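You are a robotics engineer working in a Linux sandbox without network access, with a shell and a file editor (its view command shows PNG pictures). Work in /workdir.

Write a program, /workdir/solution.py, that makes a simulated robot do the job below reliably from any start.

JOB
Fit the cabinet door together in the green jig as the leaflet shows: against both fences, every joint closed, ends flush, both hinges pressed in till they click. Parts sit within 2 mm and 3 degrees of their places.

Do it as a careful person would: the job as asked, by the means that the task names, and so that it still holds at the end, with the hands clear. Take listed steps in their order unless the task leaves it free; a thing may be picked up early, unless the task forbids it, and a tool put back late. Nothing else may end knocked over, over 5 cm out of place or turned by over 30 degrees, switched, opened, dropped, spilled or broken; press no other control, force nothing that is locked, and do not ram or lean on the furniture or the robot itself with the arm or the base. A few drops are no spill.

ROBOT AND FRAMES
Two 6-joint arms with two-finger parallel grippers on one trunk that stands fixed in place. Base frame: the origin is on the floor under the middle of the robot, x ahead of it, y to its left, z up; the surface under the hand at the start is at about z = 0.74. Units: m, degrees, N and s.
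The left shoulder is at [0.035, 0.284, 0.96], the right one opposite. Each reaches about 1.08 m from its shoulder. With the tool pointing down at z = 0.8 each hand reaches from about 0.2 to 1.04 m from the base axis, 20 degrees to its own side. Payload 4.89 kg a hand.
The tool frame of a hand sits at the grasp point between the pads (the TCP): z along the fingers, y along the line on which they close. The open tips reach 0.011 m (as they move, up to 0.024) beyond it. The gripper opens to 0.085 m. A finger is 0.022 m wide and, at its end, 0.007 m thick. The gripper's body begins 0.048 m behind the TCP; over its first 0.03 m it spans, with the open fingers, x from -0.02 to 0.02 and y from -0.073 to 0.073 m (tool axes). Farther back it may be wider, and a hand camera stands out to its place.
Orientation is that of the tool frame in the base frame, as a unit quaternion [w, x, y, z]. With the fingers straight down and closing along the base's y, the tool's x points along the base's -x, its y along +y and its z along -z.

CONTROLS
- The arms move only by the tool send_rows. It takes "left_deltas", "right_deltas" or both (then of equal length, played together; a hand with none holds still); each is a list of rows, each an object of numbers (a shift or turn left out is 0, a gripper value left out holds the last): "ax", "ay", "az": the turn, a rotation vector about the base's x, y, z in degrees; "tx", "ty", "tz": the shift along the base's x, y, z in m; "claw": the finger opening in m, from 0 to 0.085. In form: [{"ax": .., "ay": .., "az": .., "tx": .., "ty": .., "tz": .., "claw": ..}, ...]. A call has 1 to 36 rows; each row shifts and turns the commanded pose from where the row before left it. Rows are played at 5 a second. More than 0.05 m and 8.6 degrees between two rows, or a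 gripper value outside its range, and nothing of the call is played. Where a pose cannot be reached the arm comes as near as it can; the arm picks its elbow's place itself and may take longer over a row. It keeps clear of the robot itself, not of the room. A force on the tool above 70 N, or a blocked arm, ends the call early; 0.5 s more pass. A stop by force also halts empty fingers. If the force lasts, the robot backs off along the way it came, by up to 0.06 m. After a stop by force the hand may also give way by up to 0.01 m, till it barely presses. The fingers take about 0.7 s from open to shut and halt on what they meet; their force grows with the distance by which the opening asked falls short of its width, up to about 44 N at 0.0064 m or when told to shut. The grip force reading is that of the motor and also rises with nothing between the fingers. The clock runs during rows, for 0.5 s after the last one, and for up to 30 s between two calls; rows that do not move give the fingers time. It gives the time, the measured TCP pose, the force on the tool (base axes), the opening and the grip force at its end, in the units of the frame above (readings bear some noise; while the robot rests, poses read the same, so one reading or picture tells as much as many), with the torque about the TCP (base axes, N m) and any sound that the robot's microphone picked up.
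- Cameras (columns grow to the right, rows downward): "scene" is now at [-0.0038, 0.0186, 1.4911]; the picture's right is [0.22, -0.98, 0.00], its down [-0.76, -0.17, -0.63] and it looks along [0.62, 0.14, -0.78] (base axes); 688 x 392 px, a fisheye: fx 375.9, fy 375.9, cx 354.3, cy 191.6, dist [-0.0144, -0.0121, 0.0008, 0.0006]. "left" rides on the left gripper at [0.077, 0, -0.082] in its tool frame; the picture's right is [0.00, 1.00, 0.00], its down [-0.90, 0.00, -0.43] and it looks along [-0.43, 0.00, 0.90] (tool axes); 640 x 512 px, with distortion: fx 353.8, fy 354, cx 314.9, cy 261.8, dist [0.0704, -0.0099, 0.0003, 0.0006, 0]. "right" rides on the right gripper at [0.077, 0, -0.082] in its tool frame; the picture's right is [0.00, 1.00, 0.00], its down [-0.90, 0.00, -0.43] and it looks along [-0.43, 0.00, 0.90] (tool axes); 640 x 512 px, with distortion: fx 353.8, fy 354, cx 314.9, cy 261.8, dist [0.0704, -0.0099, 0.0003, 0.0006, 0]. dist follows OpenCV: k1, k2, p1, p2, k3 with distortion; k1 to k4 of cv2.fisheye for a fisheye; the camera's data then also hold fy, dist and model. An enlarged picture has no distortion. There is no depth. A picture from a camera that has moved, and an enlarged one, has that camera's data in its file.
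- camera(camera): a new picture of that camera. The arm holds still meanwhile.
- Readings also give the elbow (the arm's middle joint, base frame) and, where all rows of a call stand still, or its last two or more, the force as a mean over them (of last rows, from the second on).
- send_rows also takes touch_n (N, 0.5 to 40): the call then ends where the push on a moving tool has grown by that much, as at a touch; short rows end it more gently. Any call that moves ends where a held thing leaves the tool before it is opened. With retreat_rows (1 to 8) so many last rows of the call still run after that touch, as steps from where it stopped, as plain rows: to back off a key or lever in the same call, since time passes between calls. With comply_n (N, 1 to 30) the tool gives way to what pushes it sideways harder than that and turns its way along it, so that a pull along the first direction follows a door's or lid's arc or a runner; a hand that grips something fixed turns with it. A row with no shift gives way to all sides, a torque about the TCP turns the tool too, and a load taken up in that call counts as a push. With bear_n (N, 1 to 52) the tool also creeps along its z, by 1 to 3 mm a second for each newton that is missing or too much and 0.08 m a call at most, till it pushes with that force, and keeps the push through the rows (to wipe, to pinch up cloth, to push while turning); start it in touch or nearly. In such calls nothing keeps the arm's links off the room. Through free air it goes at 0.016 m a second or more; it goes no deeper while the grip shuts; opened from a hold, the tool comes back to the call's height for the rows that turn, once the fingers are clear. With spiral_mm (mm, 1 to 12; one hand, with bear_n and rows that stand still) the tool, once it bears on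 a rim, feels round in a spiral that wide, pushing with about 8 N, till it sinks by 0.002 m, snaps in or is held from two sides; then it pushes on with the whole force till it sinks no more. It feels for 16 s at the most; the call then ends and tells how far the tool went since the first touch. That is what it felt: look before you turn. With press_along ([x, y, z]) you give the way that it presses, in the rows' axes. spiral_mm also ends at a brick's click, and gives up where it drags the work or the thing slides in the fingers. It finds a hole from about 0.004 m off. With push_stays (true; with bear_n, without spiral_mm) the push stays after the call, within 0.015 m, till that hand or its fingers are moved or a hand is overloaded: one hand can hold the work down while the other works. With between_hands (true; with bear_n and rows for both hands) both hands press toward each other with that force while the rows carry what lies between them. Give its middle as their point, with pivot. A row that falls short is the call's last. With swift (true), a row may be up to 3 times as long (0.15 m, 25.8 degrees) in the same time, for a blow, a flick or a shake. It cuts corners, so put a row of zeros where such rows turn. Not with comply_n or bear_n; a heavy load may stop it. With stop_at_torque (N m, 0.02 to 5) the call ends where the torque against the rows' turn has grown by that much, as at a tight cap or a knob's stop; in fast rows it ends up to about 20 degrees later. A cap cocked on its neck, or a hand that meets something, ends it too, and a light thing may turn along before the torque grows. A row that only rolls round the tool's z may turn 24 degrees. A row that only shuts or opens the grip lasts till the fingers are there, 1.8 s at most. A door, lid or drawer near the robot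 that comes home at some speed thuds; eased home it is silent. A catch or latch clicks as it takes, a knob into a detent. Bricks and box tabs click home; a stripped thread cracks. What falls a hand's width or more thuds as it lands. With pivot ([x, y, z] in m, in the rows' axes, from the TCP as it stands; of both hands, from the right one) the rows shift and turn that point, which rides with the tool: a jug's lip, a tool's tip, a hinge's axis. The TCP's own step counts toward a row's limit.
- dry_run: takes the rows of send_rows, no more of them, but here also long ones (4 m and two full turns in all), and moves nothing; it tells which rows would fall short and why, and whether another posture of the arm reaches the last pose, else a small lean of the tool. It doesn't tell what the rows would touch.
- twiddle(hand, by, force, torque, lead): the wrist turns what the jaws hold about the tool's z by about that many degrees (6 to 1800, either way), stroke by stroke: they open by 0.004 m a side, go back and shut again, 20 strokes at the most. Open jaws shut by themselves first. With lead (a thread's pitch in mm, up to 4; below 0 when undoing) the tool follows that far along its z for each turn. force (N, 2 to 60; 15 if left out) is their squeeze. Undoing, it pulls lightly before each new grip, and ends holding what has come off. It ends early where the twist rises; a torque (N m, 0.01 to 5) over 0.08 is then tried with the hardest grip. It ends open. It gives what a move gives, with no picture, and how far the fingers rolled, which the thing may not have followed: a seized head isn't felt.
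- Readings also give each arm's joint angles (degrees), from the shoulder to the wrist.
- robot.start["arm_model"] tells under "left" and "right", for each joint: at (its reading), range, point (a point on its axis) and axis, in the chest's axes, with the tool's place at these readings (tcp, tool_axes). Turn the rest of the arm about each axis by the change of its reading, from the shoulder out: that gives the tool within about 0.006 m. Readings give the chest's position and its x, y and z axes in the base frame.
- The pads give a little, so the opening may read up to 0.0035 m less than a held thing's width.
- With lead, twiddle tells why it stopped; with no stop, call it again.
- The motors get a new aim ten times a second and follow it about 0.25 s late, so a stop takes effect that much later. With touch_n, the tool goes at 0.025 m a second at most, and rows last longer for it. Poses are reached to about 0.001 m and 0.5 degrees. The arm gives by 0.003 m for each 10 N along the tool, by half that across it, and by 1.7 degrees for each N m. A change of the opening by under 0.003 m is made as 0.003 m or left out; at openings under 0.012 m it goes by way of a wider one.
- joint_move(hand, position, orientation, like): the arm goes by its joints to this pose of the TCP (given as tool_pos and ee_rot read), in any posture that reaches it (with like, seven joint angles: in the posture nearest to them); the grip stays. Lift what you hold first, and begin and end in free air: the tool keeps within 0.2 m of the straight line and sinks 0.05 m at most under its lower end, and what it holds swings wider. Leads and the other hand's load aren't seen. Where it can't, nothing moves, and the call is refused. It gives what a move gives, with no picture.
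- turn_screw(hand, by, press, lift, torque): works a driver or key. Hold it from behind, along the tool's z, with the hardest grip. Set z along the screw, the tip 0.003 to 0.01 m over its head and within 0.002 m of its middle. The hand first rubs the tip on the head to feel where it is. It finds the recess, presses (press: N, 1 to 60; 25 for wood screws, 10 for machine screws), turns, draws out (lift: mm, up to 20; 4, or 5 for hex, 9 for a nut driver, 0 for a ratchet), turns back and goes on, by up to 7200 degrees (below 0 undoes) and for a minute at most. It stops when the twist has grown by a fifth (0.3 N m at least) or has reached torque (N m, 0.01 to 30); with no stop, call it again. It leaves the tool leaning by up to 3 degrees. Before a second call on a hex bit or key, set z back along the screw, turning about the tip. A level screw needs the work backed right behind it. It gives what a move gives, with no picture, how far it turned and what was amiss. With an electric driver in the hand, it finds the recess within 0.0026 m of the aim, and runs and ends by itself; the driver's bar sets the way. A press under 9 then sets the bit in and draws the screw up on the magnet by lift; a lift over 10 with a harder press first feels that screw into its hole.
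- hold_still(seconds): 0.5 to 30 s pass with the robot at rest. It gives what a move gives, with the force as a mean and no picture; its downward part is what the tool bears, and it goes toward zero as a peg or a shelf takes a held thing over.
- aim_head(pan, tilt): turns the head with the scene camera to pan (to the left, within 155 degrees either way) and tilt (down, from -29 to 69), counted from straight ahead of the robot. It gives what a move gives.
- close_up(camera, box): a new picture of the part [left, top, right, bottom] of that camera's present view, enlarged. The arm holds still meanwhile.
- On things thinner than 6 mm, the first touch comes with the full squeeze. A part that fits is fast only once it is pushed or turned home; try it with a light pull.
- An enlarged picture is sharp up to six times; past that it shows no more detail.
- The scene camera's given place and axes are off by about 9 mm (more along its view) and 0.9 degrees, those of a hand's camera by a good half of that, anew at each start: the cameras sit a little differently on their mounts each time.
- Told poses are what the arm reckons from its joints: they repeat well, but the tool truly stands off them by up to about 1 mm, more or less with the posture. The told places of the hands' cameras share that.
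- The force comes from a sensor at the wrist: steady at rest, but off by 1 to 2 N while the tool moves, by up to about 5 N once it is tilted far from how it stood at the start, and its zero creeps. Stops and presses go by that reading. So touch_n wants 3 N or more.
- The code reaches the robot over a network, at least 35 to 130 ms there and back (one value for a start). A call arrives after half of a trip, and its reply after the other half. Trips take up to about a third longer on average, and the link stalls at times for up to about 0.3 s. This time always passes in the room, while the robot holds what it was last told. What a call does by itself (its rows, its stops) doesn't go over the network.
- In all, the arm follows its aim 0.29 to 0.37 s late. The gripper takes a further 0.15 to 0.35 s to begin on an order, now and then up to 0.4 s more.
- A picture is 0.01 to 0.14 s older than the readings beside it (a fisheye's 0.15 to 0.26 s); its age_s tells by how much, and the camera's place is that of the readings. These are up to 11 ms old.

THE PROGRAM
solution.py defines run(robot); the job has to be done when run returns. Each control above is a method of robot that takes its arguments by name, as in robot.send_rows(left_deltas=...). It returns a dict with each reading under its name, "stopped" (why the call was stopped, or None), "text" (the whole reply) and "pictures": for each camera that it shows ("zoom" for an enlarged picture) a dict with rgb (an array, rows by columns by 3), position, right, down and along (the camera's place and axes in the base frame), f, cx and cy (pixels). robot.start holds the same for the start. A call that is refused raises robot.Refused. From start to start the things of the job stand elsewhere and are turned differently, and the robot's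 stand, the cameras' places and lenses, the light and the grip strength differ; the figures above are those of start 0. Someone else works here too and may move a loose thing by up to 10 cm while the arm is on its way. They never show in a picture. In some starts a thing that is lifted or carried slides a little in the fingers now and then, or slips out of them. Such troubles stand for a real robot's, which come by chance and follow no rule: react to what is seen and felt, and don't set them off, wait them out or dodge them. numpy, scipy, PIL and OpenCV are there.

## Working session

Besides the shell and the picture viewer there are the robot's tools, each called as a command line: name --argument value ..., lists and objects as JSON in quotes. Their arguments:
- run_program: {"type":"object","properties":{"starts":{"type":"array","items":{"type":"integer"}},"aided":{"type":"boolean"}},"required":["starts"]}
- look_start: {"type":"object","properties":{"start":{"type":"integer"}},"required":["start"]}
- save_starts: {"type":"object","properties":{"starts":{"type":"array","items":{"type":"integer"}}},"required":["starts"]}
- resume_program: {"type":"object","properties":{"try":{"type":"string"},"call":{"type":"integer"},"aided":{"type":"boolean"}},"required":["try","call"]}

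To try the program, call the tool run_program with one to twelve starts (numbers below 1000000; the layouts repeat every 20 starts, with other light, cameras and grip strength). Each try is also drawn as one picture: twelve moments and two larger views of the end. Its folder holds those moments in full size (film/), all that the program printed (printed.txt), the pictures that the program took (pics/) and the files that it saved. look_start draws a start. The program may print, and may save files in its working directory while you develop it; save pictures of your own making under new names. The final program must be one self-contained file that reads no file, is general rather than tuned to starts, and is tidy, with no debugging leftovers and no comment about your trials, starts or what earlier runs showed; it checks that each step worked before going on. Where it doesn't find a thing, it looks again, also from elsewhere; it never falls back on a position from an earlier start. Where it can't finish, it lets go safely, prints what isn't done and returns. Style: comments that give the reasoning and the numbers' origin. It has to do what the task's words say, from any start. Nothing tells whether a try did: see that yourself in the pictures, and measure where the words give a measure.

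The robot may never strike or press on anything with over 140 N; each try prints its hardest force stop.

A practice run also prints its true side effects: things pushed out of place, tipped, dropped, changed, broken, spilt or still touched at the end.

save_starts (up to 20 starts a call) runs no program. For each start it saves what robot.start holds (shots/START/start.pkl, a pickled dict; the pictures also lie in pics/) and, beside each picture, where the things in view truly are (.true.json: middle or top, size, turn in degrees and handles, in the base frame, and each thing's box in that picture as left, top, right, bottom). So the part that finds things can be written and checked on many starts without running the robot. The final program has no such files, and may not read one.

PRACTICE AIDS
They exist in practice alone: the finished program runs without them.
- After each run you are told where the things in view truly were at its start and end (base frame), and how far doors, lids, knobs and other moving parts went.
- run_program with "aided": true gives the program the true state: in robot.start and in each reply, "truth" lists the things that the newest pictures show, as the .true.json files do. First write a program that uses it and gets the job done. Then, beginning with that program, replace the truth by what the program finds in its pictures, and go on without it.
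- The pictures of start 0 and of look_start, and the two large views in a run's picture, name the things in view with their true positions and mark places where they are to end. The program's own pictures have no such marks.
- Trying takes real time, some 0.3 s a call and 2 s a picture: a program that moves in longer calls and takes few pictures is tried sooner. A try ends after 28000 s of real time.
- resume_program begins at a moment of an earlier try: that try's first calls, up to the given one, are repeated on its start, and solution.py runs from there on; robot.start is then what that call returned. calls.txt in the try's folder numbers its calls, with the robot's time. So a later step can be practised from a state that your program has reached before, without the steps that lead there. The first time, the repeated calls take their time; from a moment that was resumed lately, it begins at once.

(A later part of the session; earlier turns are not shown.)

```bash
cd /workdir/dev; cat p4_bench.py p8_job.py
```

```text
# ---------------------------------------------------------------------------------------------
# The bench: both arms, the jig, and what is known to lie where
# ---------------------------------------------------------------------------------------------

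class Bench:
    def __init__(self, robot):
        self.robot = robot
        readings = dict(robot.start)
        self.left, self.right = Arm(robot, "left", readings), Arm(robot, "right", readings)
        self.working = None
        self.fitted = []  # the parts that sit in their places
        self.loose = {}  # things seen lying about, by kind, as pairs of shape and pose

    def other(self, arm):
        return self.left if arm is self.right else self.right

    def table(self, arm):
        return arm.jig[2, 3] - BOARD_HEIGHT

    def on_top(self, point):
        """Whether the point is over the bench top, whose front edge runs 0.2 m before the jig's origin."""
        return apply(inv(self.left.jig), point)[0] > -0.2

    def safe_height(self, arm):
        """A TCP height at which the fingers pass over racked panels and standing hinges (114 mm)."""
        return self.table(arm) + 0.16

    def built(self, arm):
        return [(part.shape, arm.jig @ part.place) for part in self.fitted]

    def obstacles(self, arm, besides=None):
        """All that the hand has to keep off, besides the thing at the given pose."""
        lying = [(shape, pose) for things in self.loose.values() for shape, pose in things
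                 if besides is None or apart(pose, besides) > 0.025]
        return [(TABLE, arm.jig), (BOARD, arm.jig), (FENCES, arm.jig)] + self.built(arm) + lying

    def room(self, arm, shape, pose, besides):
        """How far a thing at this pose would lie from all that rises above its underside."""
        points = apply(pose, shape.points * [1, 1, 0] + [0, 0, 3 * MM])
        return min((thing.distance(place, points).min() for thing, place in self.obstacles(arm, besides) + [(PADS, arm.jig)]
                    if apply(place, thing.skeleton)[:, 2].max() > points[:, 2].mean()), default=1.0)

    def clear_level(self, arm, way, radius, outline=((0, 0, 0),)):
        """The height at which a load passes over all that is known to lie along the way (a list
        of its poses). It reaches by the radius beyond the points of its outline. Loads go no
        higher, so that they cannot fall far."""
        stops = [apply(pose, outline)[:, :2] for pose in way]
        track = KDTree(np.linspace(stops[:-1], stops[1:], 15).reshape(-1, 2))
        things = [apply(pose, shape.skeleton) for shape, pose in self.obstacles(arm)]
        tops = [points[:, 2].max() for points in things if track.query(points[:, :2])[0].min() < radius + 0.015]
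        return max(tops + [arm.jig[2, 3] + THICKNESS]) + 0.015

    def pick_up(self, arm, pose, hang):
        """Notes that the thing at this pose is now in the arm's hand."""
        arm.loaded, arm.source = True, (arm.pose, hang)
        for things in self.loose.values():
            things[:] = [thing for thing in things if apart(thing[1], pose) > 0.025]

    def nearest_arm(self, point):
        """The working arm while the point is in its easy reach, else the nearer one."""
        if self.working.side * (point - self.left.jig[:3, 3])[1] > -0.15 and norm((point - self.working.base)[:2]) < 0.86:
            return self.working
        return min((self.left, self.right), key=lambda arm: norm(arm.base - point))

    def park(self, arm):
        home = shift(0.5, arm.jig[1, 3] + arm.side * 0.4, self.table(arm) + 0.26) @ pointing_down()
        arm.travel(home, self.safe_height(arm))

    def use(self, arm):
        """Only one arm works at a time; the other waits out of its way and out of its pictures."""
        if arm is not self.working:
            self.park(self.other(arm))
            self.working = arm

    def look(self, arm, point, distance, sight=(0, 0, -1), size=None, yaw=None):
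        """A picture of the point along a line of sight as near to the given one as the arm
        reaches, with the hand turned as little as need be (or to about the given yaw)."""
        self.use(arm)
        heading = arm.pose if yaw is None else pointing_down(yaw)
        weight = 0.1 if yaw is None else 0.5

        def cost(pose):
            askew = np.arccos(np.clip(pose[:3, :3] @ CAMERA_SIGHT @ unit(np.array(sight)), -1, 1))
            return askew + weight * np.arccos(np.clip(pose[:3, 1] @ heading[:3, 1], -1, 1))

        poses = [aimed(point, distance, *angles) for angles in itertools.product(
            range(-180, 180, 15), range(-25, 40, 10), (-20, 0, 20))]
        for pose in sorted(poses, key=cost):
            if pose[2, 3] > self.safe_height(arm) - 0.01 and arm.reaches(pose):
                arm.travel(pose, self.safe_height(arm) - 0.01)
                if arm.opening < 0.08:
                    arm.grip(OPEN)
                return arm.view() if size is None else arm.view(point, size)
        raise Trouble("no viewpoint within reach")

    def stereo(self, arm, point, distance, size=None):
        """Two pictures of the point from directions some 45 degrees apart."""
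        return [self.look(arm, point, distance, sight, size) for sight in ((0.45, 0.45, -1), (0.45, -0.45, -1))]

    def overviews(self, spots, distance):
        """Pictures from high above: first of the given spots (in the jig's frame), where the
        thing is likely to be, then of the whole bench top."""
        everywhere = [(x, y) for y in (0.0, -0.25, 0.25, -0.48, 0.48) for x in (-0.08, 0.13)]
        for x, y in list(spots) + everywhere:
            point = apply(self.left.jig, [x, y, 0])
            arm = self.nearest_arm(point)
            yield arm, point, self.look(arm, point, distance, yaw=0)

    def find_jig(self):
        """Finds the jig, and calibrates each hand's camera on its pads."""
        jig = None
        for pan, tilt in ((4, 45), (-15, 50), (25, 50), (4, 30)):
            self.robot.aim_head(pan=pan, tilt=tilt)
            jig = find_green_board(self.robot.camera(camera="scene")["pictures"]["scene"])
            if jig is not None:
                break
            for arm in (self.left, self.right):
                arm.move(shift(0.45, arm.side * 0.45, TABLE_GUESS + 0.3) @ pointing_down())
        if jig is None:
            raise Trouble("the green jig is nowhere to be seen")
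        self.left.jig = self.right.jig = jig
        for arm in (self.right, self.left):
            self.calibrate_arm(arm, self.right.jig)

    def calibrate_arm(self, arm, jig):
        # Turning the hand separates the mount's sideways error from the jig's place, and slanting
        # it does the same along the line of sight. Aiming off to each side separates their turns.
        views, sightings = [], []
        mirror = np.array([1, arm.side, 1])
        for distance, yaw, slant, aside in ((0.36, -15, (0.1, 0), (0, 0)), (0.27, 60, (0.3, 0.2), (0, 0)),
                                            (0.3, 0, (0, 0), (0, 0.11)), (0.3, 0, (0, 0), (0, -0.11)),
                                            (0.27, -15, (0.8, -0.2), (0, 0)), (0.28, -90, (0, 0), (-0.12, 0)),
                                            (0.28, -90, (0, 0), (0.12, 0)), (0.27, -105, (-0.1, -0.4), (0, 0))):
            view = self.look(arm, apply(jig, mirror * (*aside, 0)), distance, mirror * (*slant, -1), yaw=arm.side * yaw)
            pose = search([view], PADS, [shift(z=jig[2, 3])], jig[:3, 3], 0.07,
                          yaw_of(jig) + np.arange(-9, 10, 3), 3 * MM, 1)[0]
            pose = fit([view], PADS, fit([view], PADS, pose, ANY_WAY, reaches=(8 * MM, 6 * MM)), ANY_WAY)
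            LOG('  pads', round(belief([view], PADS, pose), 2))
            if belief([view], PADS, pose) > 0.7:
                views.append(view)
                sightings.append(pose)
        if len(views) < 5:
            raise Trouble("the jig's pads do not show clearly")
        arm.mount, arm.jig, miss = calibrate(views, sightings, jig)
        if miss > 0.6:
            raise Trouble("the hand camera's pictures do not agree with each other")
        # Heights matter to half a millimetre, which only a touch gives.
        point = apply(arm.jig, [0, arm.side * 0.07, PAD_HEIGHT + 8 * MM])
        arm.travel(at_tips(point, 0.0, -30 * arm.side), self.safe_height(arm), claw=0.0)
        if not arm.feel([0, 0, -14 * MM], 3):
            raise Trouble("the jig's pad is not where it was seen")
        arm.jig[2, 3] = arm.pose[2, 3] - tip_reach(0.0) - PAD_HEIGHT
        arm.move(shift(z=0.04) @ arm.pose)

    def let_go(self, arm, opening):
        """Opens just enough, so that the fingers touch nothing beside, and draws them straight back."""
        arm.grip(opening)
        arm.loaded = False
        arm.move(arm.raised(arm.pose, arm.pose[2, 3] + 0.03), pace=STEADY)

    def drag(self, arm, tools, force=4, free=None):
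        """Presses on a thing with both fingertips, which grip it better than its ground does,
        and takes it along through the given poses of the hand. With a direction in which it is
        free to move, the last pose is reached exactly."""
        above = shift(z=6 * MM) @ tools[0]
        arm.travel(above, self.safe_height(arm) if apart(arm.pose, above) > 0.03 else 0.0, claw=DRAG_OPENING)
        arm.settle(above)
        if not arm.feel([0, 0, -18 * MM], 3):
            raise Trouble("the fingertips found nothing to press on")
        arm.send([{"tz": -force / 2 * MM}])  # arm and pads give half a millimetre for each newton
        stops = [tool @ inv(tools[0]) @ arm.pose for tool in tools[1:]]
        arm.move(*stops, pace=(4 * MM, 2.0))
        if free is not None:
            arm.settle(stops[-1], free)
        LOG('  dragged', (arm.pose - tools[-1])[:3, 3] * 1e3, arm.force)
        arm.move(shift(z=0.03) @ arm.pose, pace=STEADY)

    def drag_clear(self, arm, shape, pose):
        """Drags a thing that the fingers cannot get at away from its neighbours, and rather
        towards the robot than not. Gives its new pose."""
        def merit(goal):
            return (min(self.room(arm, shape, goal, pose), 0.025) - 0.2 * norm(goal[:3, 3] - arm.base)
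                    + all(map(self.on_top, apply(goal, shape.points[::10] / 2))))

        goal = max((shift(*step) @ pose for step in circle(0, 0, 0.025)), key=merit)
        self.use(arm)
        for lean, yaw in itertools.product((0, 15, 30, 45), (90, -90, 45, -45, 135, -135, 0, 180)):
            grasp = at_tips([0, 0, shape.skeleton[:, 2].max()], DRAG_OPENING, yaw, lean)
            if (arm.slides(shift(z=0.035) @ pose @ grasp, goal @ grasp)
                    and (np.abs(grasp[:2, 1]) * DRAG_OPENING < shape.size[:2] - 0.01).all()
                    and clearance(pose @ grasp, DRAG_OPENING, self.obstacles(arm, pose)) > 0):
                LOG('  drag clear', (goal - pose)[:2, 3] * 1e3, lean, yaw)
                self.drag(arm, [pose @ grasp, goal @ grasp], force=7)
                return goal
        raise Trouble(f"the {shape.name} lies out of reach")

    def recover(self):
        """After any trouble: puts back what the hand holds, and lifts the hand clear."""
        for arm in (self.left, self.right):
            if arm.loaded:
                # Should the way back fail as well, the next recovery sets it down where it then is.
                if arm.source is not None:
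                    (source, hang), arm.source = arm.source, None
                    arm.travel(shift(z=0.03) @ source, self.clear_level(arm, [arm.pose, source], 0.1) + hang, pace=STEADY)
                arm.feel([0, 0, self.table(arm) + tip_reach(arm.opening) - arm.pose[2, 3]], 4, step=4 * MM)
            if arm.pose[2, 3] < self.safe_height(arm) - 0.03 or arm.loaded:
                self.let_go(arm, min(arm.opening + 8 * MM, OPEN))

    def withdraw(self):
        """Leaves both hands empty and away from the door."""
        try:
            if self.working is not None:
                self.recover()
                self.park(self.working)
        except Trouble as trouble:
            print(f"The hands could not be drawn back: {trouble}.")


class Part:
    """A part of the door. `place` is its pose in the jig's frame, and `tolerance` how far from
    there it may be seen, along x and y and in turn. The rest of the task's 2 mm and 3 degrees is
    left to the cameras' errors. `stops` tells along which of x and y it goes home against something."""

    def __init__(self, bench, name, shape, place, tolerance=None, stops=(False, False)):
        self.bench, self.name, self.shape, self.place = bench, name, shape, place
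        self.tolerance, self.stops = tolerance, np.array(stops)
        self.expected = None  # where it was last put
        self.fell_at = None  # where it left the fingers, if it may now lie anyhow
        self.slides, self.slid_by, self.trim = 0, None, np.zeros(2)

    def confirm(self, arm, view, pose, radius, yaws):
        """The part's exact pose if it lies level about there, and the belief in that."""
        built = self.bench.built(arm)
        # In a direction in which fitted parts hide both its ends, they also hold it in its place.
        tangents = self.shape.edges(pose, view.eye, built)[1]
        boxed_in = (np.abs(tangents[:, 1::-1]) > 0.5).sum(0) < 4
        pose = shift(*boxed_in * (arm.jig @ self.place - pose)[:2, 3]) @ pose
        near = fit([view], self.shape, pose, np.r_[np.where(boxed_in, 1e-6, 0.01), ON_SURFACE[2:]], built)
        mark = belief([view], self.shape, near, built, sides_needed=1)
        if mark > 0.82:
            return mark, near
        guesses = search([view], self.shape, [shift(*-pose[:2, 3]) @ pose], pose[:3, 3], radius, yaws, 2 * MM, 3)
        return likeliest([view], self.shape, [near] + [fit([view], self.shape, guess, others=built)
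                                                       for guess in guesses], built)

    def sits(self, arm, pose):
        """Whether the part is in its place. Each slide that fails to better it earns some grace."""
        off = change(arm.jig @ self.place, pose)
        grace = 1 + 0.15 * min(self.slides, 5)
        # It cannot lie beyond a stop, so a little of that is the camera's error.
        off[:2] -= self.stops * off[:2].clip(0, 1.5 * MM)
        LOG(self.name, arm.name, 'miss', off[:3] * 1e3, off[5].round(2), TRUE(pose, self.shape.name, self.shape.size * [0, 0, 0] + [0, 0, .003 if self.shape is PANEL else .0095]))
        if (np.abs([*off[:2], norm(off[3:])]) > grace * np.array(self.tolerance)).any() or abs(off[2]) > 3 * MM:
            return False
        # Later checks look from elsewhere, which by itself makes a difference of up to 0.7 mm.
        self.tolerance = np.maximum(self.tolerance, [1.2 * MM, 1.2 * MM, 0])
        self.slides, self.slid_by = 0, None
        self.expected, self.fell_at = arm.jig @ self.place, None
        return True

    def aim(self, arm, pose):
        """Where to slide the part. Pads give, and hand and camera disagree by a millimetre or so;
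        a slide that follows a near miss therefore aims beyond the place by most of that miss."""
        miss = (pose - arm.jig @ self.place)[:2, 3]
        again = self.slid_by is arm and norm(miss) < 4 * MM
        self.trim = again * ~self.stops * (self.trim - 0.7 * miss).clip(-2.5 * MM, 2.5 * MM)
        self.slides, self.slid_by = self.slides + 1, arm
        return shift(*self.trim) @ arm.jig @ self.place


# ---------------------------------------------------------------------------------------------
# The job
# ---------------------------------------------------------------------------------------------

def leaflet(bench):
    """The parts in the leaflet's order. Their places follow from the fences and their sizes."""
    return [FrameMember(bench, "bored stile", BORED_STILE, shift(0.087) @ turn("z", -90), (-12.5, -12), True),
            FrameMember(bench, "first end rail", END_RAIL, shift(0, 0.14), (-30, -12.5), True),
            Panel(bench, "first panel", 0.07),
            FrameMember(bench, "middle rail", MIDDLE_RAIL, shift(), (-86, -12.5), False),
            Panel(bench, "second panel", -0.07),
            FrameMember(bench, "second end rail", END_RAIL, shift(0, -0.14) @ turn("z", 180), (-86, -13), False),
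            FrameMember(bench, "plain stile", PLAIN_STILE, shift(-0.087) @ turn("z", 90), (-24, -12), True),
            Hinge(bench, "first hinge", -0.1),
            Hinge(bench, "second hinge", 0.1)]


def complete(bench, part):
    """Works on a part till it is seen in its place. Three rounds do when nothing goes wrong."""
    if part in bench.fitted:
        bench.fitted.remove(part)
    searches, troubled = 0, False
    for _ in range(20):
        SAVE(bench, part)
        try:
            if troubled:
                bench.recover()
            troubled = False
            if part.advance():
                bench.fitted.append(part)
                return
        except Trouble as trouble:
            print(f"{part.name}: {trouble}")
            LOG('TROUBLE', trouble)
            troubled = True
            if isinstance(trouble, Dropped):
                part.fell_at = trouble.point
            searches += isinstance(trouble, Missing)
            if searches == 2:
                raise
    raise Trouble(f"the {part.name} could not be fitted")


def with_checks(parts):
    """The parts in order, with two rounds in which earlier ones are checked and set right: before
    the plain stile hides the panels' last edges, and after the hinges have been pressed in."""
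    frame, panels = ([part for part in parts if isinstance(part, kind)] for kind in (FrameMember, Panel))
    return parts[:6] + parts[:5] + parts[6:] + frame + panels


def run(robot):
    bench = Bench(robot)
    parts = leaflet(bench)
    try:
        bench.find_jig()
        for part in with_checks(parts):
            complete(bench, part)
        print("The door is together.")
    except (Trouble, robot.Refused) as trouble:
        left_over = ", ".join(part.name for part in parts if part not in bench.fitted)
        print(f"Stopping because {trouble}. Not fitted: {left_over}.")
    finally:
        bench.withdraw()
```

```bash
cd /workdir/dev; cat p7_hinge.py
```

```text
# ---------------------------------------------------------------------------------------------
# Hinges
# ---------------------------------------------------------------------------------------------

class Hinge(Part):
    """One hinge. Most lie tipped over, and no single grasp both lifts such a hinge and presses
    it in. So it is first stood on its cup on the table, and then taken anew from above."""

    # Tilt and roll of the faces of its convex hull on which it can lie, and of its lying with
    # the arm's tip propped on the holder.
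    RESTS = ((109.5, 0), (92, 0), (0, 0), (90, 180), (90, 145), (90, -145), (108, 90), (108, -90))
    SPREAD = 0.036  # the fingers' opening around the 17.5 mm of its arm
    OVER_DOWELS = 0.042
    HANG = 0.075  # how far it reaches below the TCP; a leaning hand's camera hangs as low
    HOVER = shift(0, 0.022, 0.045)  # from the bore; here the camera sees it in front of the flange

    def __init__(self, bench, name, y):
        super().__init__(bench, name, HINGE, shift(93 * MM, y, THICKNESS) @ turn("z", -90))
        self.arm = bench.left

    def advance(self):
        """Looks at the hinge and takes the next step with it. True once it has clicked home."""
        pose = self.locate()
        LOG(self.name, TRUE(pose))
        bench, arm = self.bench, self.arm
        bore = arm.jig @ self.place
        # Upright and this low, it can only be in the bore, even if the door has shifted.
        if norm((pose - bore)[:2, 3]) < 0.025 and pose[2, 3] < bore[2, 3] + 8 * MM and tilt_of(pose) < 8:
            # Should the microphone miss the click, the flange's lying on the wood tells as much.
            return self.press(shift(*(pose - bore)[:2, 3]) @ bore) < 0.5 * MM or arm.heard_click()
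        self.expected = pose
        plan = self.plan(self.levelled(pose))
        if plan is None:
            self.arm = bench.other(arm)
            raise Trouble(f"the {self.name} lies where the {arm.name} hand cannot take it")
        grasp, goal = plan
        self.take(pose, self.levelled(pose) @ grasp)
        if apart(goal, bore) < MM:
            self.press(self.insert(grasp))
            return arm.heard_click()
        self.set_down(grasp, goal)
        return False

    # Finding it

    def rests(self, point):
        """The ways in which it may lie near that point, each about the hinge's middle."""
        jig, table = self.arm.jig, self.bench.table(self.arm)
        on_jig = all(np.abs(apply(inv(jig), point)[:2]) < [0.17, 0.21])
        poses = [shift(0, -HINGE.middle[1], table + 22 * MM)]
        for (tilt, roll), level in itertools.product(self.RESTS, [table] + [jig[2, 3], jig[2, 3] + 0.017] * on_jig):
            pose = turn("x", tilt) @ turn("z", roll) @ shift(*-HINGE.middle)
            poses.append(shift(z=level - apply(pose, HINGE.skeleton)[:, 2].min()) @ pose)
        return poses

    def inspect(self, point, guess=None):
        """The pose of a hinge near that point, from two pictures at right angles; or None."""
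        views = self.bench.stereo(self.arm, point, 0.27, 0.19)
        # Its edges are thin and faint, so the search is fine and passes on many candidates.
        if guess is None:
            poses = search(views, HINGE, self.rests(point), point, 0.05, range(0, 360, 4), 1.3 * MM, 80,
                           lambda pose: self.bench.on_top(apply(pose, HINGE.middle)))
        else:
            poses = search(views, HINGE, [shift(*-point[:2]) @ guess], point, 0.012, range(-9, 10, 3), MM, 8)
        poses = [fit(views, HINGE, pose, reaches=(3 * MM, 2 * MM)) for pose in poses]
        poses.sort(key=lambda pose: -mean_support(views, HINGE, pose))
        poses = [fit(views, HINGE, pose, ANY_WAY * 0.3, reaches=(3 * MM, 2 * MM, 2 * MM, MM)) for pose in poses[:8]]
        best = max(poses, key=lambda pose: mean_support(views, HINGE, pose))
        # Wood grain bears out any outline somewhat. A hinge scores 0.4 to 0.5 more than the
        # same outline a little beside it, and grain up to 0.25 more.
        beside = np.mean([mean_support(views, HINGE, shift(*step) @ best) for step in circle(0, 0, 0.012, 8)])
        LOG('  inspect', np.array([mean_support(views, HINGE, pose) for pose in poses[:5]]), [round(tilt_of(pose)) for pose in poses[:5]], round(beside, 2))
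        return best if mean_support(views, HINGE, best) > beside + 0.31 else None

    def locate(self):
        bench, arm = self.bench, self.arm
        spots = [(0.03, 0.46), (0.0, 0.3)]
        if self.fell_at is not None:
            spots.insert(0, apply(inv(arm.jig), self.fell_at)[:2])
        elif self.expected is not None:
            pose = self.inspect(apply(self.expected, HINGE.middle), self.expected)
            if pose is not None:
                return pose
            spots.insert(0, (inv(arm.jig) @ self.expected)[:2, 3])
        self.expected = self.fell_at = None
        for arm, point, view in bench.overviews(spots, 0.38):
            self.arm = arm
            mark, holder = detect([view], HOLDER, [shift(z=bench.table(arm))], point, 0.2, range(0, 180, 3))[0]
            if mark > 0.6:
                bench.loose[HOLDER] = [(HOLDER, holder)]
            fitted = [pose[:3, 3] for shape, pose in bench.built(arm) if shape is HINGE]
            shines = [spot for spot in glints(view, point, 0.22)
                      if bench.on_top(spot) and all(norm(spot - at) > 0.06 for at in fitted)]
            LOG('  holder', round(mark, 2), 'glints', np.array(shines).ravel())
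            found = []
            for spot in shines[:3]:
                pose = self.inspect(spot) if len(found + fitted) < 2 else None
                if pose is not None and all(norm(pose[:3, 3] - at) > 0.02 for at in fitted + [p[:3, 3] for p in found]):
                    found.append(pose)
            if found:
                # One that stands is taken first, as it is the more in the way.
                found.sort(key=lambda pose: tilt_of(pose) > 45)
                bench.loose[HINGE] = [(HINGE, pose) for pose in found]
                return found[0]
        raise Missing(self.name)

    # Moving it

    @staticmethod
    def grasp(yaw, lean, height, beyond):
        """A grasp of its arm, in the hinge's frame: the fingers cross the arm's axis at that
        height, and their tips reach so far beyond it (both in mm)."""
        return shift(0, ARM_AXIS, height * MM) @ pointing_down(yaw, lean) @ shift(z=beyond * MM - tip_reach(0.017))

    @staticmethod
    def levelled(pose):
        """The pose into which closing fingers roll a hinge that lies on an edge of its arm."""
        if tilt_of(pose) < 45:
            return pose
        roll = (np.degrees(np.arctan2(pose[2, 1], pose[2, 0])) + 45) % 90 - 45
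        return pose @ shift(y=ARM_AXIS) @ turn("z", roll) @ shift(y=-ARM_AXIS)

    def spots(self):
        """Level ground: the table where the stiles have lain, and, in both arms' reach, the panels."""
        return ([self.arm.jig @ shift(x, 0.27, -BOARD_HEIGHT) for x in (-0.04, 0.04, -0.11)]
                + [pose @ shift(z=6 * MM) for shape, pose in self.bench.built(self.arm) if shape is PANEL])

    def carry(self, tool):
        arm = self.arm
        radius = 0.17 if max(lean_of(arm.pose), lean_of(tool)) > 35 else 0.06
        arm.travel(tool, self.bench.clear_level(arm, [arm.pose, tool], radius) + self.HANG)

    def workable(self, arm, tool, obstacles):
        return (all(arm.reaches(shift(z=lift) @ tool) for lift in (0, 0.06))
                and min(clearance(tool, opening, obstacles) for opening in (0.017, self.SPREAD)) > 1.5 * MM)

    def plan(self, pose):
        """A grasp and a destination: the bore if possible, else a spot to stand it on, else one
        to lay it on with its arm towards the robot, from where it can be stood up; else None."""
        bench, arm = self.bench, self.arm
        obstacles = bench.obstacles(arm, pose)
        left, bore = bench.left, bench.left.jig @ self.place
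        finals = [grasp for grasp in (self.grasp(90, lean, 50, 14) for lean in range(0, 41, 5))
                  if self.workable(left, bore @ grasp, bench.built(left)) and left.reaches(bore @ self.HOVER @ grasp)]
        if not finals:
            raise Trouble(f"the bore for the {self.name} is out of reach")
        if arm is left and tilt_of(pose) < 20 and self.workable(left, pose @ finals[0], obstacles):
            return finals[0], bore
        grasps = []
        for yaw, lean in itertools.product((90, -90, 0, 180), range(-130, 131, 5)):
            # A lying hinge's arm is highest near the cup; shallower grasps keep off the holder.
            options = [self.grasp(yaw, lean, height, beyond) for beyond in (7, 3, 0, -3)
                       for height in (34, 22, 50) if height > 30 or abs(lean) > 70]
            if lean_of(pose @ options[0]) < 66:
                grasps += itertools.islice((grasp for grasp in options if self.workable(arm, pose @ grasp, obstacles)), 1)
        spots = self.spots()
        standing = [spot @ shift(z=CUP_DEPTH) @ turn("z", yaw) for spot in spots for yaw in range(0, 360, 15)]
        standing = [goal for goal in standing if self.workable(left, goal @ finals[0], obstacles)]
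        lying = [spot @ shift(0.03, 0, 17 * MM) @ turn("z", -90) @ turn("x", 109.5) for spot in spots]
        for goals in (standing, lying):
            goals = [goal for goal in goals if all(shape.distance(other, apply(goal, HINGE.points)).min() > 8 * MM
                                                   for shape, other in obstacles if shape not in (TABLE, BOARD, PANEL))]

            def cost(plan):
                tools = pose @ plan[0], plan[1] @ plan[0]
                return max(map(lean_of, tools)) + 0.02 * arm.rolling(*tools) + 100 * apart(plan[1], spots[0])

            for grasp, goal in sorted(((grasp, goal) for grasp in grasps for goal in goals
                                       if lean_of(goal @ grasp) < 71), key=cost):
                if self.workable(arm, goal @ grasp, obstacles):
                    LOG('  plan', round(tilt_of(goal)), round(lean_of(pose @ grasp)), round(lean_of(goal @ grasp)), round(yaw_of(goal)))
                    return grasp, goal
        return None

    def take(self, pose, tool):
        bench, arm = self.bench, self.arm
        arm.travel(shift(z=0.045) @ tool, bench.safe_height(arm), claw=self.SPREAD)
        view = arm.view()
        mark = mean_support([view], HINGE, fit([view], HINGE, pose, reaches=(2 * MM, MM)))
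        LOG('  last look', round(mark, 2))
        if mark < 0.35:
            raise Trouble(f"the {self.name} is no longer where it was")
        if arm.move(tool, pace=GENTLE, touch_n=7):
            raise Trouble(f"something is in the way of the fingers at the {self.name}")
        arm.settle(tool)
        arm.grip(0.0)
        LOG('  took', arm.opening, arm.force)
        if not 0.011 < arm.opening < 0.024:
            raise Trouble(f"the fingers missed the {self.name}")
        bench.pick_up(arm, pose, self.HANG)
        arm.heard = ""
        arm.move(shift(z=0.016) @ arm.pose, pace=GENTLE)

    def set_down(self, grasp, goal):
        arm = self.arm
        self.carry(shift(z=0.018) @ goal @ grasp)
        arm.feel([0, 0, -0.028], 3)
        LOG('  down', (arm.pose - goal @ grasp)[:3, 3] * 1e3)
        self.expected, self.arm = goal, self.bench.left
        self.bench.let_go(arm, self.SPREAD)

    def insert(self, grasp):
        """Measures flange and bore in one picture, so that the camera's errors cancel, and
        lowers the cup into the bore. Gives the bore's pose."""
        bench, arm = self.bench, self.arm
        bore = arm.jig @ self.place
        self.carry(bore @ self.HOVER @ grasp)
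        held = arm.pose @ inv(grasp)
        view = arm.view(apply(held, [0, -0.015, 0]), 0.12)
        flanges = [fit([view], FLANGE, held @ shift(0, y * MM, z * MM), np.array([0.01, 0.002, 0.01, 1, 1, 1]),
                       reaches=np.array([3, 2, 2, 1, 1, 0.5, 0.5]) * MM) for y in range(-9, 10, 3) for z in (0, -6)]
        marks = [mean_support([view], FLANGE, flange, 0.4 * MM) for flange in flanges]
        flange = flanges[int(np.argmax(marks))]
        # One picture does not tell its tilt, which the fingers keep anyway.
        held = nudged(held, change(held, flange) * [1, 1, 1, 0, 0, 1])
        stile = next(pose for shape, pose in bench.built(arm) if shape is BORED_STILE)
        rough = fit([view], BORED_STILE, stile, others=[(HINGE, held)]) @ inv(stile) @ bore
        bore = fit([view], SEAT, rough, others=[(HINGE, held)], reaches=np.array([2, 2, 1, 0.5, 0.5]) * MM)
        LOG('  in hand', change(arm.pose @ inv(grasp), flange) * [1e3, 1e3, 1e3, 1, 1, 1], round(max(marks), 2), 'bore', (bore - arm.jig @ self.place)[:2, 3] * 1e3, support([view], SEAT, bore, [(HINGE, held)])[1].mean().round(2))
        above = shift(z=CUP_DEPTH + 4 * MM) @ bore @ inv(held) @ arm.pose
        # A touch 5 mm off the middle gives the hand's height with the cup on the rim.
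        arm.move(shift(*-5 * MM * arm.jig[:3, 0]) @ above, pace=STEADY)
        arm.feel([0, 0, -0.01], 4)
        rim = arm.pose[2, 3]
        arm.move(shift(z=4 * MM) @ arm.pose, above, pace=GENTLE)
        arm.settle(above)
        arm.feel([0, 0, -0.02], 4)
        LOG('  sank', round((rim - arm.pose[2, 3]) * 1e3, 1), 'rim', round((above[2, 3] - rim) * 1e3, 1), change(above, arm.pose) * [1e3, 1e3, 1e3, 1, 1, 1])
        if rim - arm.pose[2, 3] < MM:
            arm.send([{}] * 3, bear_n=8, spiral_mm=2, press_along=DOWN.tolist())
            LOG('  spiral', (arm.pose - above)[:3, 3] * 1e3, arm.force)
        if rim - arm.pose[2, 3] < MM:
            arm.move(shift(z=0.02) @ arm.pose, pace=GENTLE)
            raise Trouble(f"the {self.name} did not enter its bore")
        # Held fast, the cup may jam in its bevel; let go, it centres itself and drops in.
        arm.grip(self.OVER_DOWELS)
        arm.loaded, self.expected = False, bore
        return bore

    def press(self, bore):
        """Presses on the flange with a fingertip over each dowel, harder step by step, till the
        hinge clicks, and tells how high the flange then is. The hand leans, so that the palm
        passes the hinge's arm."""
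        bench, arm = self.bench, self.arm
        seated = bore @ at_tips([0, 6 * MM, 1.8 * MM], self.OVER_DOWELS, 90, 20)
        above = shift(z=0.014) @ seated
        if apart(arm.pose, above) < 0.04:
            arm.move(above, pace=STEADY)
        else:
            arm.travel(above, bench.safe_height(arm), claw=self.OVER_DOWELS)
        arm.feel([0, 0, -0.018], 4)
        depth = 0.0
        # A step adds some 7 N; the task gives 45 N as the most that a push fit takes.
        while not arm.heard_click() and arm.force[2] < 54 and depth < 0.05:
            arm.send([{"tz": -2.5 * MM}] * 2)
            depth += 5 * MM
        LOG('  pressed', (arm.pose - seated)[:3, 3] * 1e3, arm.force, arm.heard)
        gap = (arm.pose - seated)[2, 3]
        self.expected = bore
        arm.send([{"tz": depth / 4}] * 4)
        arm.move(shift(z=0.03) @ arm.pose, pace=STEADY)
        return gap
```

```bash
cd /workdir/dev; cat p6_panel.py
```

```text
# ---------------------------------------------------------------------------------------------
# Panels
# ---------------------------------------------------------------------------------------------

def survey_rack(bench):
    """Notes the rack and its panels as obstacles. Gives the arm that looked and the pose of the
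    nearer panel, or None if no panel stands there."""
    for arm, point, view in bench.overviews([(0.12, -0.32)], 0.42):
        rest = [shift(z=bench.table(arm)) @ IN_RACK]
        mark, rough = detect([view], PANEL, rest, point, 0.18, range(0, 180, 4), bench.built(arm))[0]
        if mark < 0.35:
            continue
        views = [view, bench.look(arm, rough[:3, 3], 0.3, (0.5, 0, -1), size=0.3)]
        found = detect(views, PANEL, rest, rough[:3, 3], 0.09, yaw_of(rough) + np.arange(-8, 9, 2), count=10)
        LOG('  rack', round(mark, 2), np.array([m for m, p in found]))
        poses = sorted((pose for mark, pose in found[:2] if mark > 0.42), key=lambda pose: norm(pose[:3, 3] - arm.base))
        if poses:
            bench.loose[PANEL] = [(PANEL, pose) for pose in poses]
            if len(poses) == 2:
                middle = (poses[0] + poses[1])[:2, 3] / 2
                bench.loose[RACK] = [(RACK, shift(*middle, bench.table(arm)) @ turn("z", yaw_of(poses[0])))]
            return arm, poses[0]
    return None


class Panel(Part):
    """One panel. It is wider than the jaws open, so it is taken by its faces, stood on its
    lower edge beside its pad, let down on one finger, and then slid under the fingertips."""

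    # Its edges go 8 and 9 mm into the grooves; lying 14 mm short, it is clear of them and its
    # middle is still well over the pad.
    LANDING = shift(-14 * MM, -14 * MM)
    TWO_HAND_LANDING = shift(-14 * MM, -32 * MM)  # with room for a finger beside the rail
    SHOVE = 16 * MM
    BITE = 22 * MM  # how far the fingers reach over the top edge
    SPREAD = 0.03
    SLANT = 35  # the hand's lean from upright: steep enough for the edge to slide down the pad

    def __init__(self, bench, name, y):
        super().__init__(bench, name, PANEL, shift(0, y, PAD_HEIGHT), (0.7 * MM, 0.7 * MM, 1.2))

    def advance(self):
        """Looks at the panel and takes the next step with it. True once it sits in its place."""
        bench = self.bench
        if any(part.shape is PLAIN_STILE for part in bench.fitted):
            self.centre()
            return True
        arm, pose = self.locate()
        # It fits either side up and either way round.
        middle = pose @ shift(z=3 * MM)
        pose = min((middle @ flip @ shift(z=-3 * MM) for flip in (np.eye(4), *(turn(axis, 180) for axis in "xyz"))),
                   key=lambda option: (tilt_of(option) > 91, norm(turn_between(option, arm.jig))))
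        if self.sits(arm, pose):
            return True
        miss = (inv(arm.jig) @ pose - self.place)[:3, 3]
        askew = turn_between(arm.jig, pose)[2]
        # Propped on the frame, one of its corners would be 12.6 mm above the pad.
        under_lips = apply(inv(arm.jig @ self.place) @ pose, PANEL.skeleton)[:, 2].max() < 15.5 * MM
        if (np.abs(miss[:2]) < [0.06, 0.055]).all() and under_lips and abs(askew) < 35:
            self.slide_home(arm, pose)
        elif tilt_of(pose) > 14 and (plan := self.plan_fetch(arm, pose)):
            self.fetch(arm, pose, *plan)
        elif tilt_of(pose) > 45:
            raise Trouble(f"the {self.name} stands where the {arm.name} hand cannot take it")
        else:
            self.expected, self.fell_at = None, pose[:3, 3]
            self.fell_at = bring_back(bench, pose, arm.jig @ self.TWO_HAND_LANDING @ self.place)[:3, 3]
        return False

    # Finding it

    def locate(self):
        bench = self.bench
        if self.fell_at is None and self.expected is not None:
            arm = bench.nearest_arm(self.expected[:3, 3])
            view = bench.look(arm, self.expected[:3, 3], 0.26, size=0.22)
            mark, pose = self.confirm(arm, view, self.expected, 0.03, range(-15, 16, 3))
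            LOG('  on pad', round(mark, 2))
            if mark > 0.75:
                return arm, pose
            self.fell_at = self.expected[:3, 3]
        if self.fell_at is None and (racked := survey_rack(bench)):
            return racked
        spots = [] if self.fell_at is None else [apply(inv(bench.left.jig), self.fell_at)[:2]]
        for arm, point, view in bench.overviews(spots, 0.42):
            pose = self.find_fallen(arm, point, view)
            if pose is not None:
                self.fell_at = pose[:3, 3]
                return arm, pose
        raise Missing(self.name)

    def find_fallen(self, arm, point, view):
        """The panel's pose if it lies, leans or stands anywhere in this picture; else None."""
        bench = self.bench
        table = bench.table(arm)
        others = bench.built(arm) + bench.loose.get(PANEL, [])
        known = [pose for shape, pose in others if shape is PANEL]
        rests = [shift(z=table + level * MM) for level in (0, 12, 18.4, 32)] + [shift(z=table) @ IN_RACK]

        def best(views, centre, radius):
            masks = [red_mask(view) for view in views]
            poses = search(views, PANEL, rests, centre, radius, range(0, 180, 5), 4 * MM, 8)
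            poses += [pose for view, mask in zip(views, masks) for pose in red_sheets(view, mask, known)]
            poses = [fit(views, PANEL, pose, ANY_WAY, others, np.array([10, 8, 6, 4, 3, 2, 1.5]) * MM) for pose in poses
                     if norm((pose[:3, 3] - centre)[:2]) < 1.5 * radius and -0.04 < pose[2, 3] - table < 0.13]
            # Corners of the frame have a panel's edges but not its colour; the floor has its colour.
            return likeliest(views, PANEL, [pose for pose in poses if bench.on_top(pose[:3, 3]) and 0.4 < np.mean(
                [red_share(view, mask, pose, others) for view, mask in zip(views, masks)])], others)

        mark, pose = best([view], point, 0.2)
        LOG('  fallen rough', round(mark, 2), pose is not None and pose[:3, 3])
        if mark < 0.3:
            return None
        views = [view] + bench.stereo(arm, pose[:3, 3], 0.31)
        mark, pose = best(views, pose[:3, 3], 0.08)
        LOG('  fallen', round(mark, 2))
        return pose if mark > 0.42 else None

    # Moving it

    def plan_fetch(self, arm, pose):
        """The hand's pose on the panel, and how the panel is then let down: the frame of the
        edge that it stands on, its length from there, and the hand's yaw and lean on it."""
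        bench = self.bench
        around, at_jig = bench.obstacles(arm, pose), [(TABLE, arm.jig), (BOARD, arm.jig), (FENCES, arm.jig)] + bench.built(arm)
        options = []
        for quarter, along, yaw, lean, roll in itertools.product(
                range(4), (0, -0.02, 0.02), (0, 180), range(-50, 51, 10), (0, -8, 8, -16, 16, -24, 24)):
            length = PANEL.size[1 - quarter % 2]
            edge = pose @ shift(z=3 * MM) @ turn("z", 90 * quarter) @ turn("x", -90) @ shift(z=length / 2)
            tool = edge @ turn("x", roll) @ turn("z", yaw) @ at_tips([along, 0, -self.BITE], 6 * MM, 0, lean)
            if lean_of(tool) < 66:
                cost = lean_of(tool) + abs(lean) + 5 * abs(roll) + 1000 * abs(along) + 0.02 * arm.rolling(tool, shift(z=0.2) @ arm.jig @ pointing_down())
                options.append((cost, tool, length, along, lean))
        for _, tool, length, along, lean in sorted(options, key=lambda option: option[0]):
            if not (arm.reaches(tool) and arm.reaches(shift(z=0.035) @ tool) and clearance(tool, self.SPREAD, around) > MM):
                continue
            # Its lower edge is stood on the pad, 5 mm from the pad's far side.
            foot = (arm.jig @ self.LANDING @ self.place @ turn("z", 0 if length < 0.12 else -90)
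                    @ shift(y=length / 2 - self.SHOVE))
            for yaw in (0, 180):
                hold = functools.partial(self.hold, foot, length, along, yaw, lean)
                leaning, flat = hold(90 - self.SLANT, self.BITE, 6 * MM), hold(0, 0, 0.04)
                if arm.slides(shift(z=0.03) @ leaning, flat) and clearance(flat, 0.04, at_jig) > 0:
                    LOG('  plan', round(lean_of(tool)), length, along, lean, yaw)
                    return tool, hold
        return None

    def hold(self, foot, length, along, yaw, lean, angle, overlap, opening, shove=0.0):
        """The hand's pose when the panel stands at an angle to its pad, shoved on by so much,
        and its top edge lies on the lower finger, `overlap` from the tip."""
        edge = apply(shift(y=shove) @ turn("x", -angle), [0, -length, 0])
        return (foot @ shift(*edge) @ turn("x", self.SLANT) @ shift(y=opening / 2) @ turn("z", yaw)
                @ at_tips([along, 0, -overlap], opening, 0, lean))

    def fetch(self, arm, pose, tool, hold):
        bench = self.bench
        arm.travel(tool @ shift(z=-0.035), bench.safe_height(arm), claw=self.SPREAD)
        view = arm.view()
        mark = mean_support([view], PANEL, fit([view], PANEL, pose, reaches=(3 * MM, 2 * MM)))
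        LOG('  last look', round(mark, 2))
        if mark < 0.3:
            raise Trouble(f"the {self.name} is no longer where it was")
        if arm.move(tool, pace=GENTLE, touch_n=5):
            raise Trouble("something is in the way of the fingers at the panel")
        arm.settle(tool)
        arm.grip(0.0)
        LOG('  took', arm.opening, arm.force)
        if arm.opening < 1.5 * MM:
            raise Trouble("the fingers missed the panel")
        hang = np.abs(apply(inv(tool) @ pose, PANEL.skeleton)[:, 2]).max() + 5 * MM
        bench.pick_up(arm, pose, hang)
        arm.move(shift(z=0.032) @ arm.pose, pace=GENTLE)
        leaning = hold(90 - self.SLANT, self.BITE, 6 * MM)
        way = [stop @ inv(tool) @ pose for stop in arm.path(arm.pose, leaning, np.linspace(0, 1, 8))]
        level = bench.clear_level(arm, way, 0.01, PANEL.points[::8])
        LOG('  carry', level - bench.table(arm))
        arm.travel(shift(z=0.02) @ leaning, level + hang, pace=STEADY)
        LOG(arm.view() and TRUE(arm.pose @ inv(tool) @ pose, 'door panel', (0, 0, .003)))
        arm.feel([0, 0, -0.03], 3, step=3 * MM)
        LOG('  down', (arm.pose - leaning)[:3, 3] * 1e3, arm.opening, arm.force)
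        self.expected, self.fell_at = arm.jig @ self.LANDING @ self.place, None
        self.let_down(arm, hold)

    def let_down(self, arm, hold):
        """Opens, and lowers the finger under the panel along the arc of the panel's top edge,
        drawing it out so that the edge leaves the fingertip just as the panel lies flat. Once it
        is too flat to slide off the pad by itself, the finger shoves it on to its landing spot."""
        arm.grip(0.02)
        arm.loaded = False
        arc = ((44, 16, 0), (35, 15, 0), (26, 13, 0), (18, 11, 0), (11, 9, 0), (7, 7, 0.5), (3, 4, 1), (0, 0, 1),
               (0, 0, 0.4))
        stops = [hold(angle, overlap * MM, 0.04, share * self.SHOVE) for angle, overlap, share in arc]
        arm.move(*stops, pace=GENTLE, claw=0.04)
        arm.move(shift(z=0.04) @ stops[-1], pace=STEADY)

    def slide_home(self, arm, pose):
        """Drags the panel to its place: it has 2 mm of play each way, so no stop marks that."""
        goal = self.aim(arm, pose)
        level = shift(*pose[:2, 3], goal[2, 3]) @ turn("z", yaw_of(pose))
        way = [level, nudged(level, np.r_[0, 0, 0, turn_between(level, goal)]), goal]
        if norm(turn_between(level, goal)) > 4:
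            way[1] = arm.jig @ self.LANDING @ self.place  # its corners turn clear of the frame
        # Pressed over the pad, a panel that hangs down from it comes level.
        offset = (inv(goal) @ level)[:2, 3].clip([-0.012, -0.018], [0.012, 0.018])
        point = apply(inv(level) @ goal, [*offset, 6 * MM])
        grasp = self.fingertips(arm, point, level, goal)
        self.expected, self.fell_at = arm.jig @ self.place, None
        self.bench.drag(arm, [stop @ grasp for stop in way], free=-arm.jig[:3, 0] - 0.5 * arm.jig[:3, 1])

    def centre(self):
        """The plain stile may have pushed the panel ahead of it, and now hides its last edge.
        So the panel is slid to the bottom of the far groove, and from there back by its 2 mm of
        play, plus the 1.2 mm that arm and pads give."""
        arm = self.bench.nearest_arm(self.expected[:3, 3])
        self.bench.use(arm)
        place = arm.jig @ self.place
        grasp = self.fingertips(arm, [0, 0, 6 * MM], place, place)
        for start, end in ((-2, 3), (3, -0.2)):
            self.bench.drag(arm, [place @ shift(x * MM) @ grasp for x in (start, end)])

    def fingertips(self, arm, point, start, end):
        """The hand's pose, in the panel's frame, in which to drag it from start to end."""
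        grasps = [grasp for grasp in (at_tips(point, DRAG_OPENING, yaw) for yaw in (-90, 90))
                  if arm.slides(start @ grasp, end @ grasp)]
        if not grasps:
            raise Trouble(f"the {self.name}'s place is out of reach")
        return min(grasps, key=lambda grasp: arm.rolling(start @ grasp))


def bring_back(bench, pose, landing):
    """Moves a panel that lies flat somewhere towards its landing, and tells where it went.

    No jaw gets under it, so it is carried between a fingertip of each hand. If the hands cannot
    turn it all the way, they turn it part way; if they cannot take it, it is first dragged clear.
    """
    around = bench.obstacles(bench.right, pose)
    here = shift(*pose[:2, 3], bench.table(bench.right)) @ turn("z", yaw_of(pose))
    ends = [landing, landing @ turn("z", 180)]
    halfway = sorted((here @ turn("z", angle) for angle in range(-90, 91, 10) if abs(angle) > 10),
                     key=lambda goal: -abs(goal[:3, 0] @ landing[:3, 0]))
    for goal, quarter in itertools.product(ends + halfway, range(4)):
        pinch = Pinch(bench, pose, quarter)
        if pinch.plan(goal, around):
            return goal if pinch.carry() else pose
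    return bench.drag_clear(bench.nearest_arm(pose[:3, 3]), PANEL, pose)


class Pinch:
    """Both hands holding a flat panel between them, each with one slanting fingertip on an edge."""

    OPENING, SLANT = 0.036, 22  # the other finger then stays well above the panel
    GAP = 5 * MM

    def __init__(self, bench, pose, quarter):
        self.bench, self.pose = bench, pose
        self.arms = bench.left, bench.right
        self.edges = [turn("z", 90 * quarter + half) @ shift(y=-PANEL.size[1 - quarter % 2] / 2) for half in (180, 0)]
        self.yaws, self.way = None, None

    def tools(self, pose, gap):
        """Each hand's pose, as its own arm reckons it. The tips meet the edges 3 mm up, which
        just keeps their backs off the ground."""
        return [arm.jig @ inv(self.bench.working.jig) @ pose @ edge @ shift(0, -gap, 3 * MM) @ turn("x", self.SLANT)
                @ at_tips([0, self.OPENING / 2, 0], self.OPENING, yaw)
                for arm, edge, yaw in zip(self.arms, self.edges, self.yaws)]

    def possible(self, pose):
        tools = self.tools(pose, 0.0)
        if not all(arm.reaches(tool) for arm, tool in zip(self.arms, tools)):
            return False
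        limbs = [np.vstack([arm.posture(tool)[1], apply(tool, [[0, 0, -0.12]])]) for arm, tool in zip(self.arms, tools)]
        left, right = (np.linspace(limb[:-1], limb[1:], 6).reshape(-1, 3) for limb in limbs)
        return norm(left[:, None] - right, axis=2).min() > 0.17

    def plan(self, goal, obstacles):
        """Whether the hands can take the panel from where it lies to the goal."""
        level = max(self.bench.clear_level(self.arms[1], [self.pose, goal], 0.1), self.pose[2, 3] + 0.025)
        stops = [self.pose] + [shift(z=level - end[2, 3]) @ end for end in (self.pose, goal)]
        self.way = [self.pose]
        for start, end in zip(stops, stops[1:]):
            count = int(duration(start, end, GENTLE)) + 1
            self.way += [nudged(start, change(start, end) * (k + 1) / count) for k in range(count)]
        self.drop = level - goal[2, 3]
        for self.yaws in ((180, 0), (0, 0), (180, 180), (0, 180)):
            if (all(map(self.possible, self.way[::-3] + [self.pose, goal]))
                    and all(arm.slides(a, b) and clearance(a, self.OPENING, obstacles) > -2.5 * MM for arm, a, b in zip(
                        self.arms, self.tools(self.pose, self.GAP), self.tools(goal, 0.0)))):
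                LOG('  pinch', goal[:3, 3], round(yaw_of(goal)), self.yaws, round(level, 3))
                return True
        return False

    def play(self, stops, **options):
        """Moves both hands through pairs of poses."""
        left, right = ([row(a, b) for a, b in zip(poses, poses[1:])] + [{}] for poses in zip(*stops))
        return self.arms[0].send(left, right, **options)

    def pressure(self):
        return norm(self.arms[0].force - self.arms[1].force) / 2

    def carry(self):
        """Takes the panel along the planned way. True if it stayed between the fingers."""
        bench, end = self.bench, self.way[-1]
        wide = self.tools(self.pose, self.GAP)
        try:
            for arm, tool in sorted(zip(self.arms, wide), key=lambda pair: pair[0] is not bench.working):
                arm.travel(shift(z=0.015) @ tool, bench.safe_height(arm), claw=self.OPENING)
                # Where an edge hangs free the tip goes below it, so that the slanting pad cradles it.
                if arm.feel([0, 0, -0.023], 3):
                    arm.send([{"tz": 1.2 * MM}])
                LOG('  pinch down', (arm.pose - tool)[:3, 3] * 1e3)
            gap = self.GAP
            while self.pressure() < 7 and gap > -0.01:
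                self.play([self.tools(self.pose, gap), self.tools(self.pose, gap - 2 * MM)])
                gap -= 2 * MM
            LOG('  squeezed', gap, [arm.force for arm in self.arms])
            self.play([self.tools(pose, gap) for pose in self.way])
            LOG('  carried', [arm.force for arm in self.arms])
            held = self.pressure() > 3
            self.play([self.tools(shift(z=-depth) @ end, gap) for depth in np.linspace(0, self.drop, 12)], touch_n=5)
            self.play([self.tools(shift(z=lift) @ end, gap + spread)
                       for lift, spread in ((0, 0), (0, 7 * MM), (0, 7 * MM), (0.03, 7 * MM), (0.06, 0.025))])
            return held
        finally:
            bench.park(bench.other(bench.working))
```

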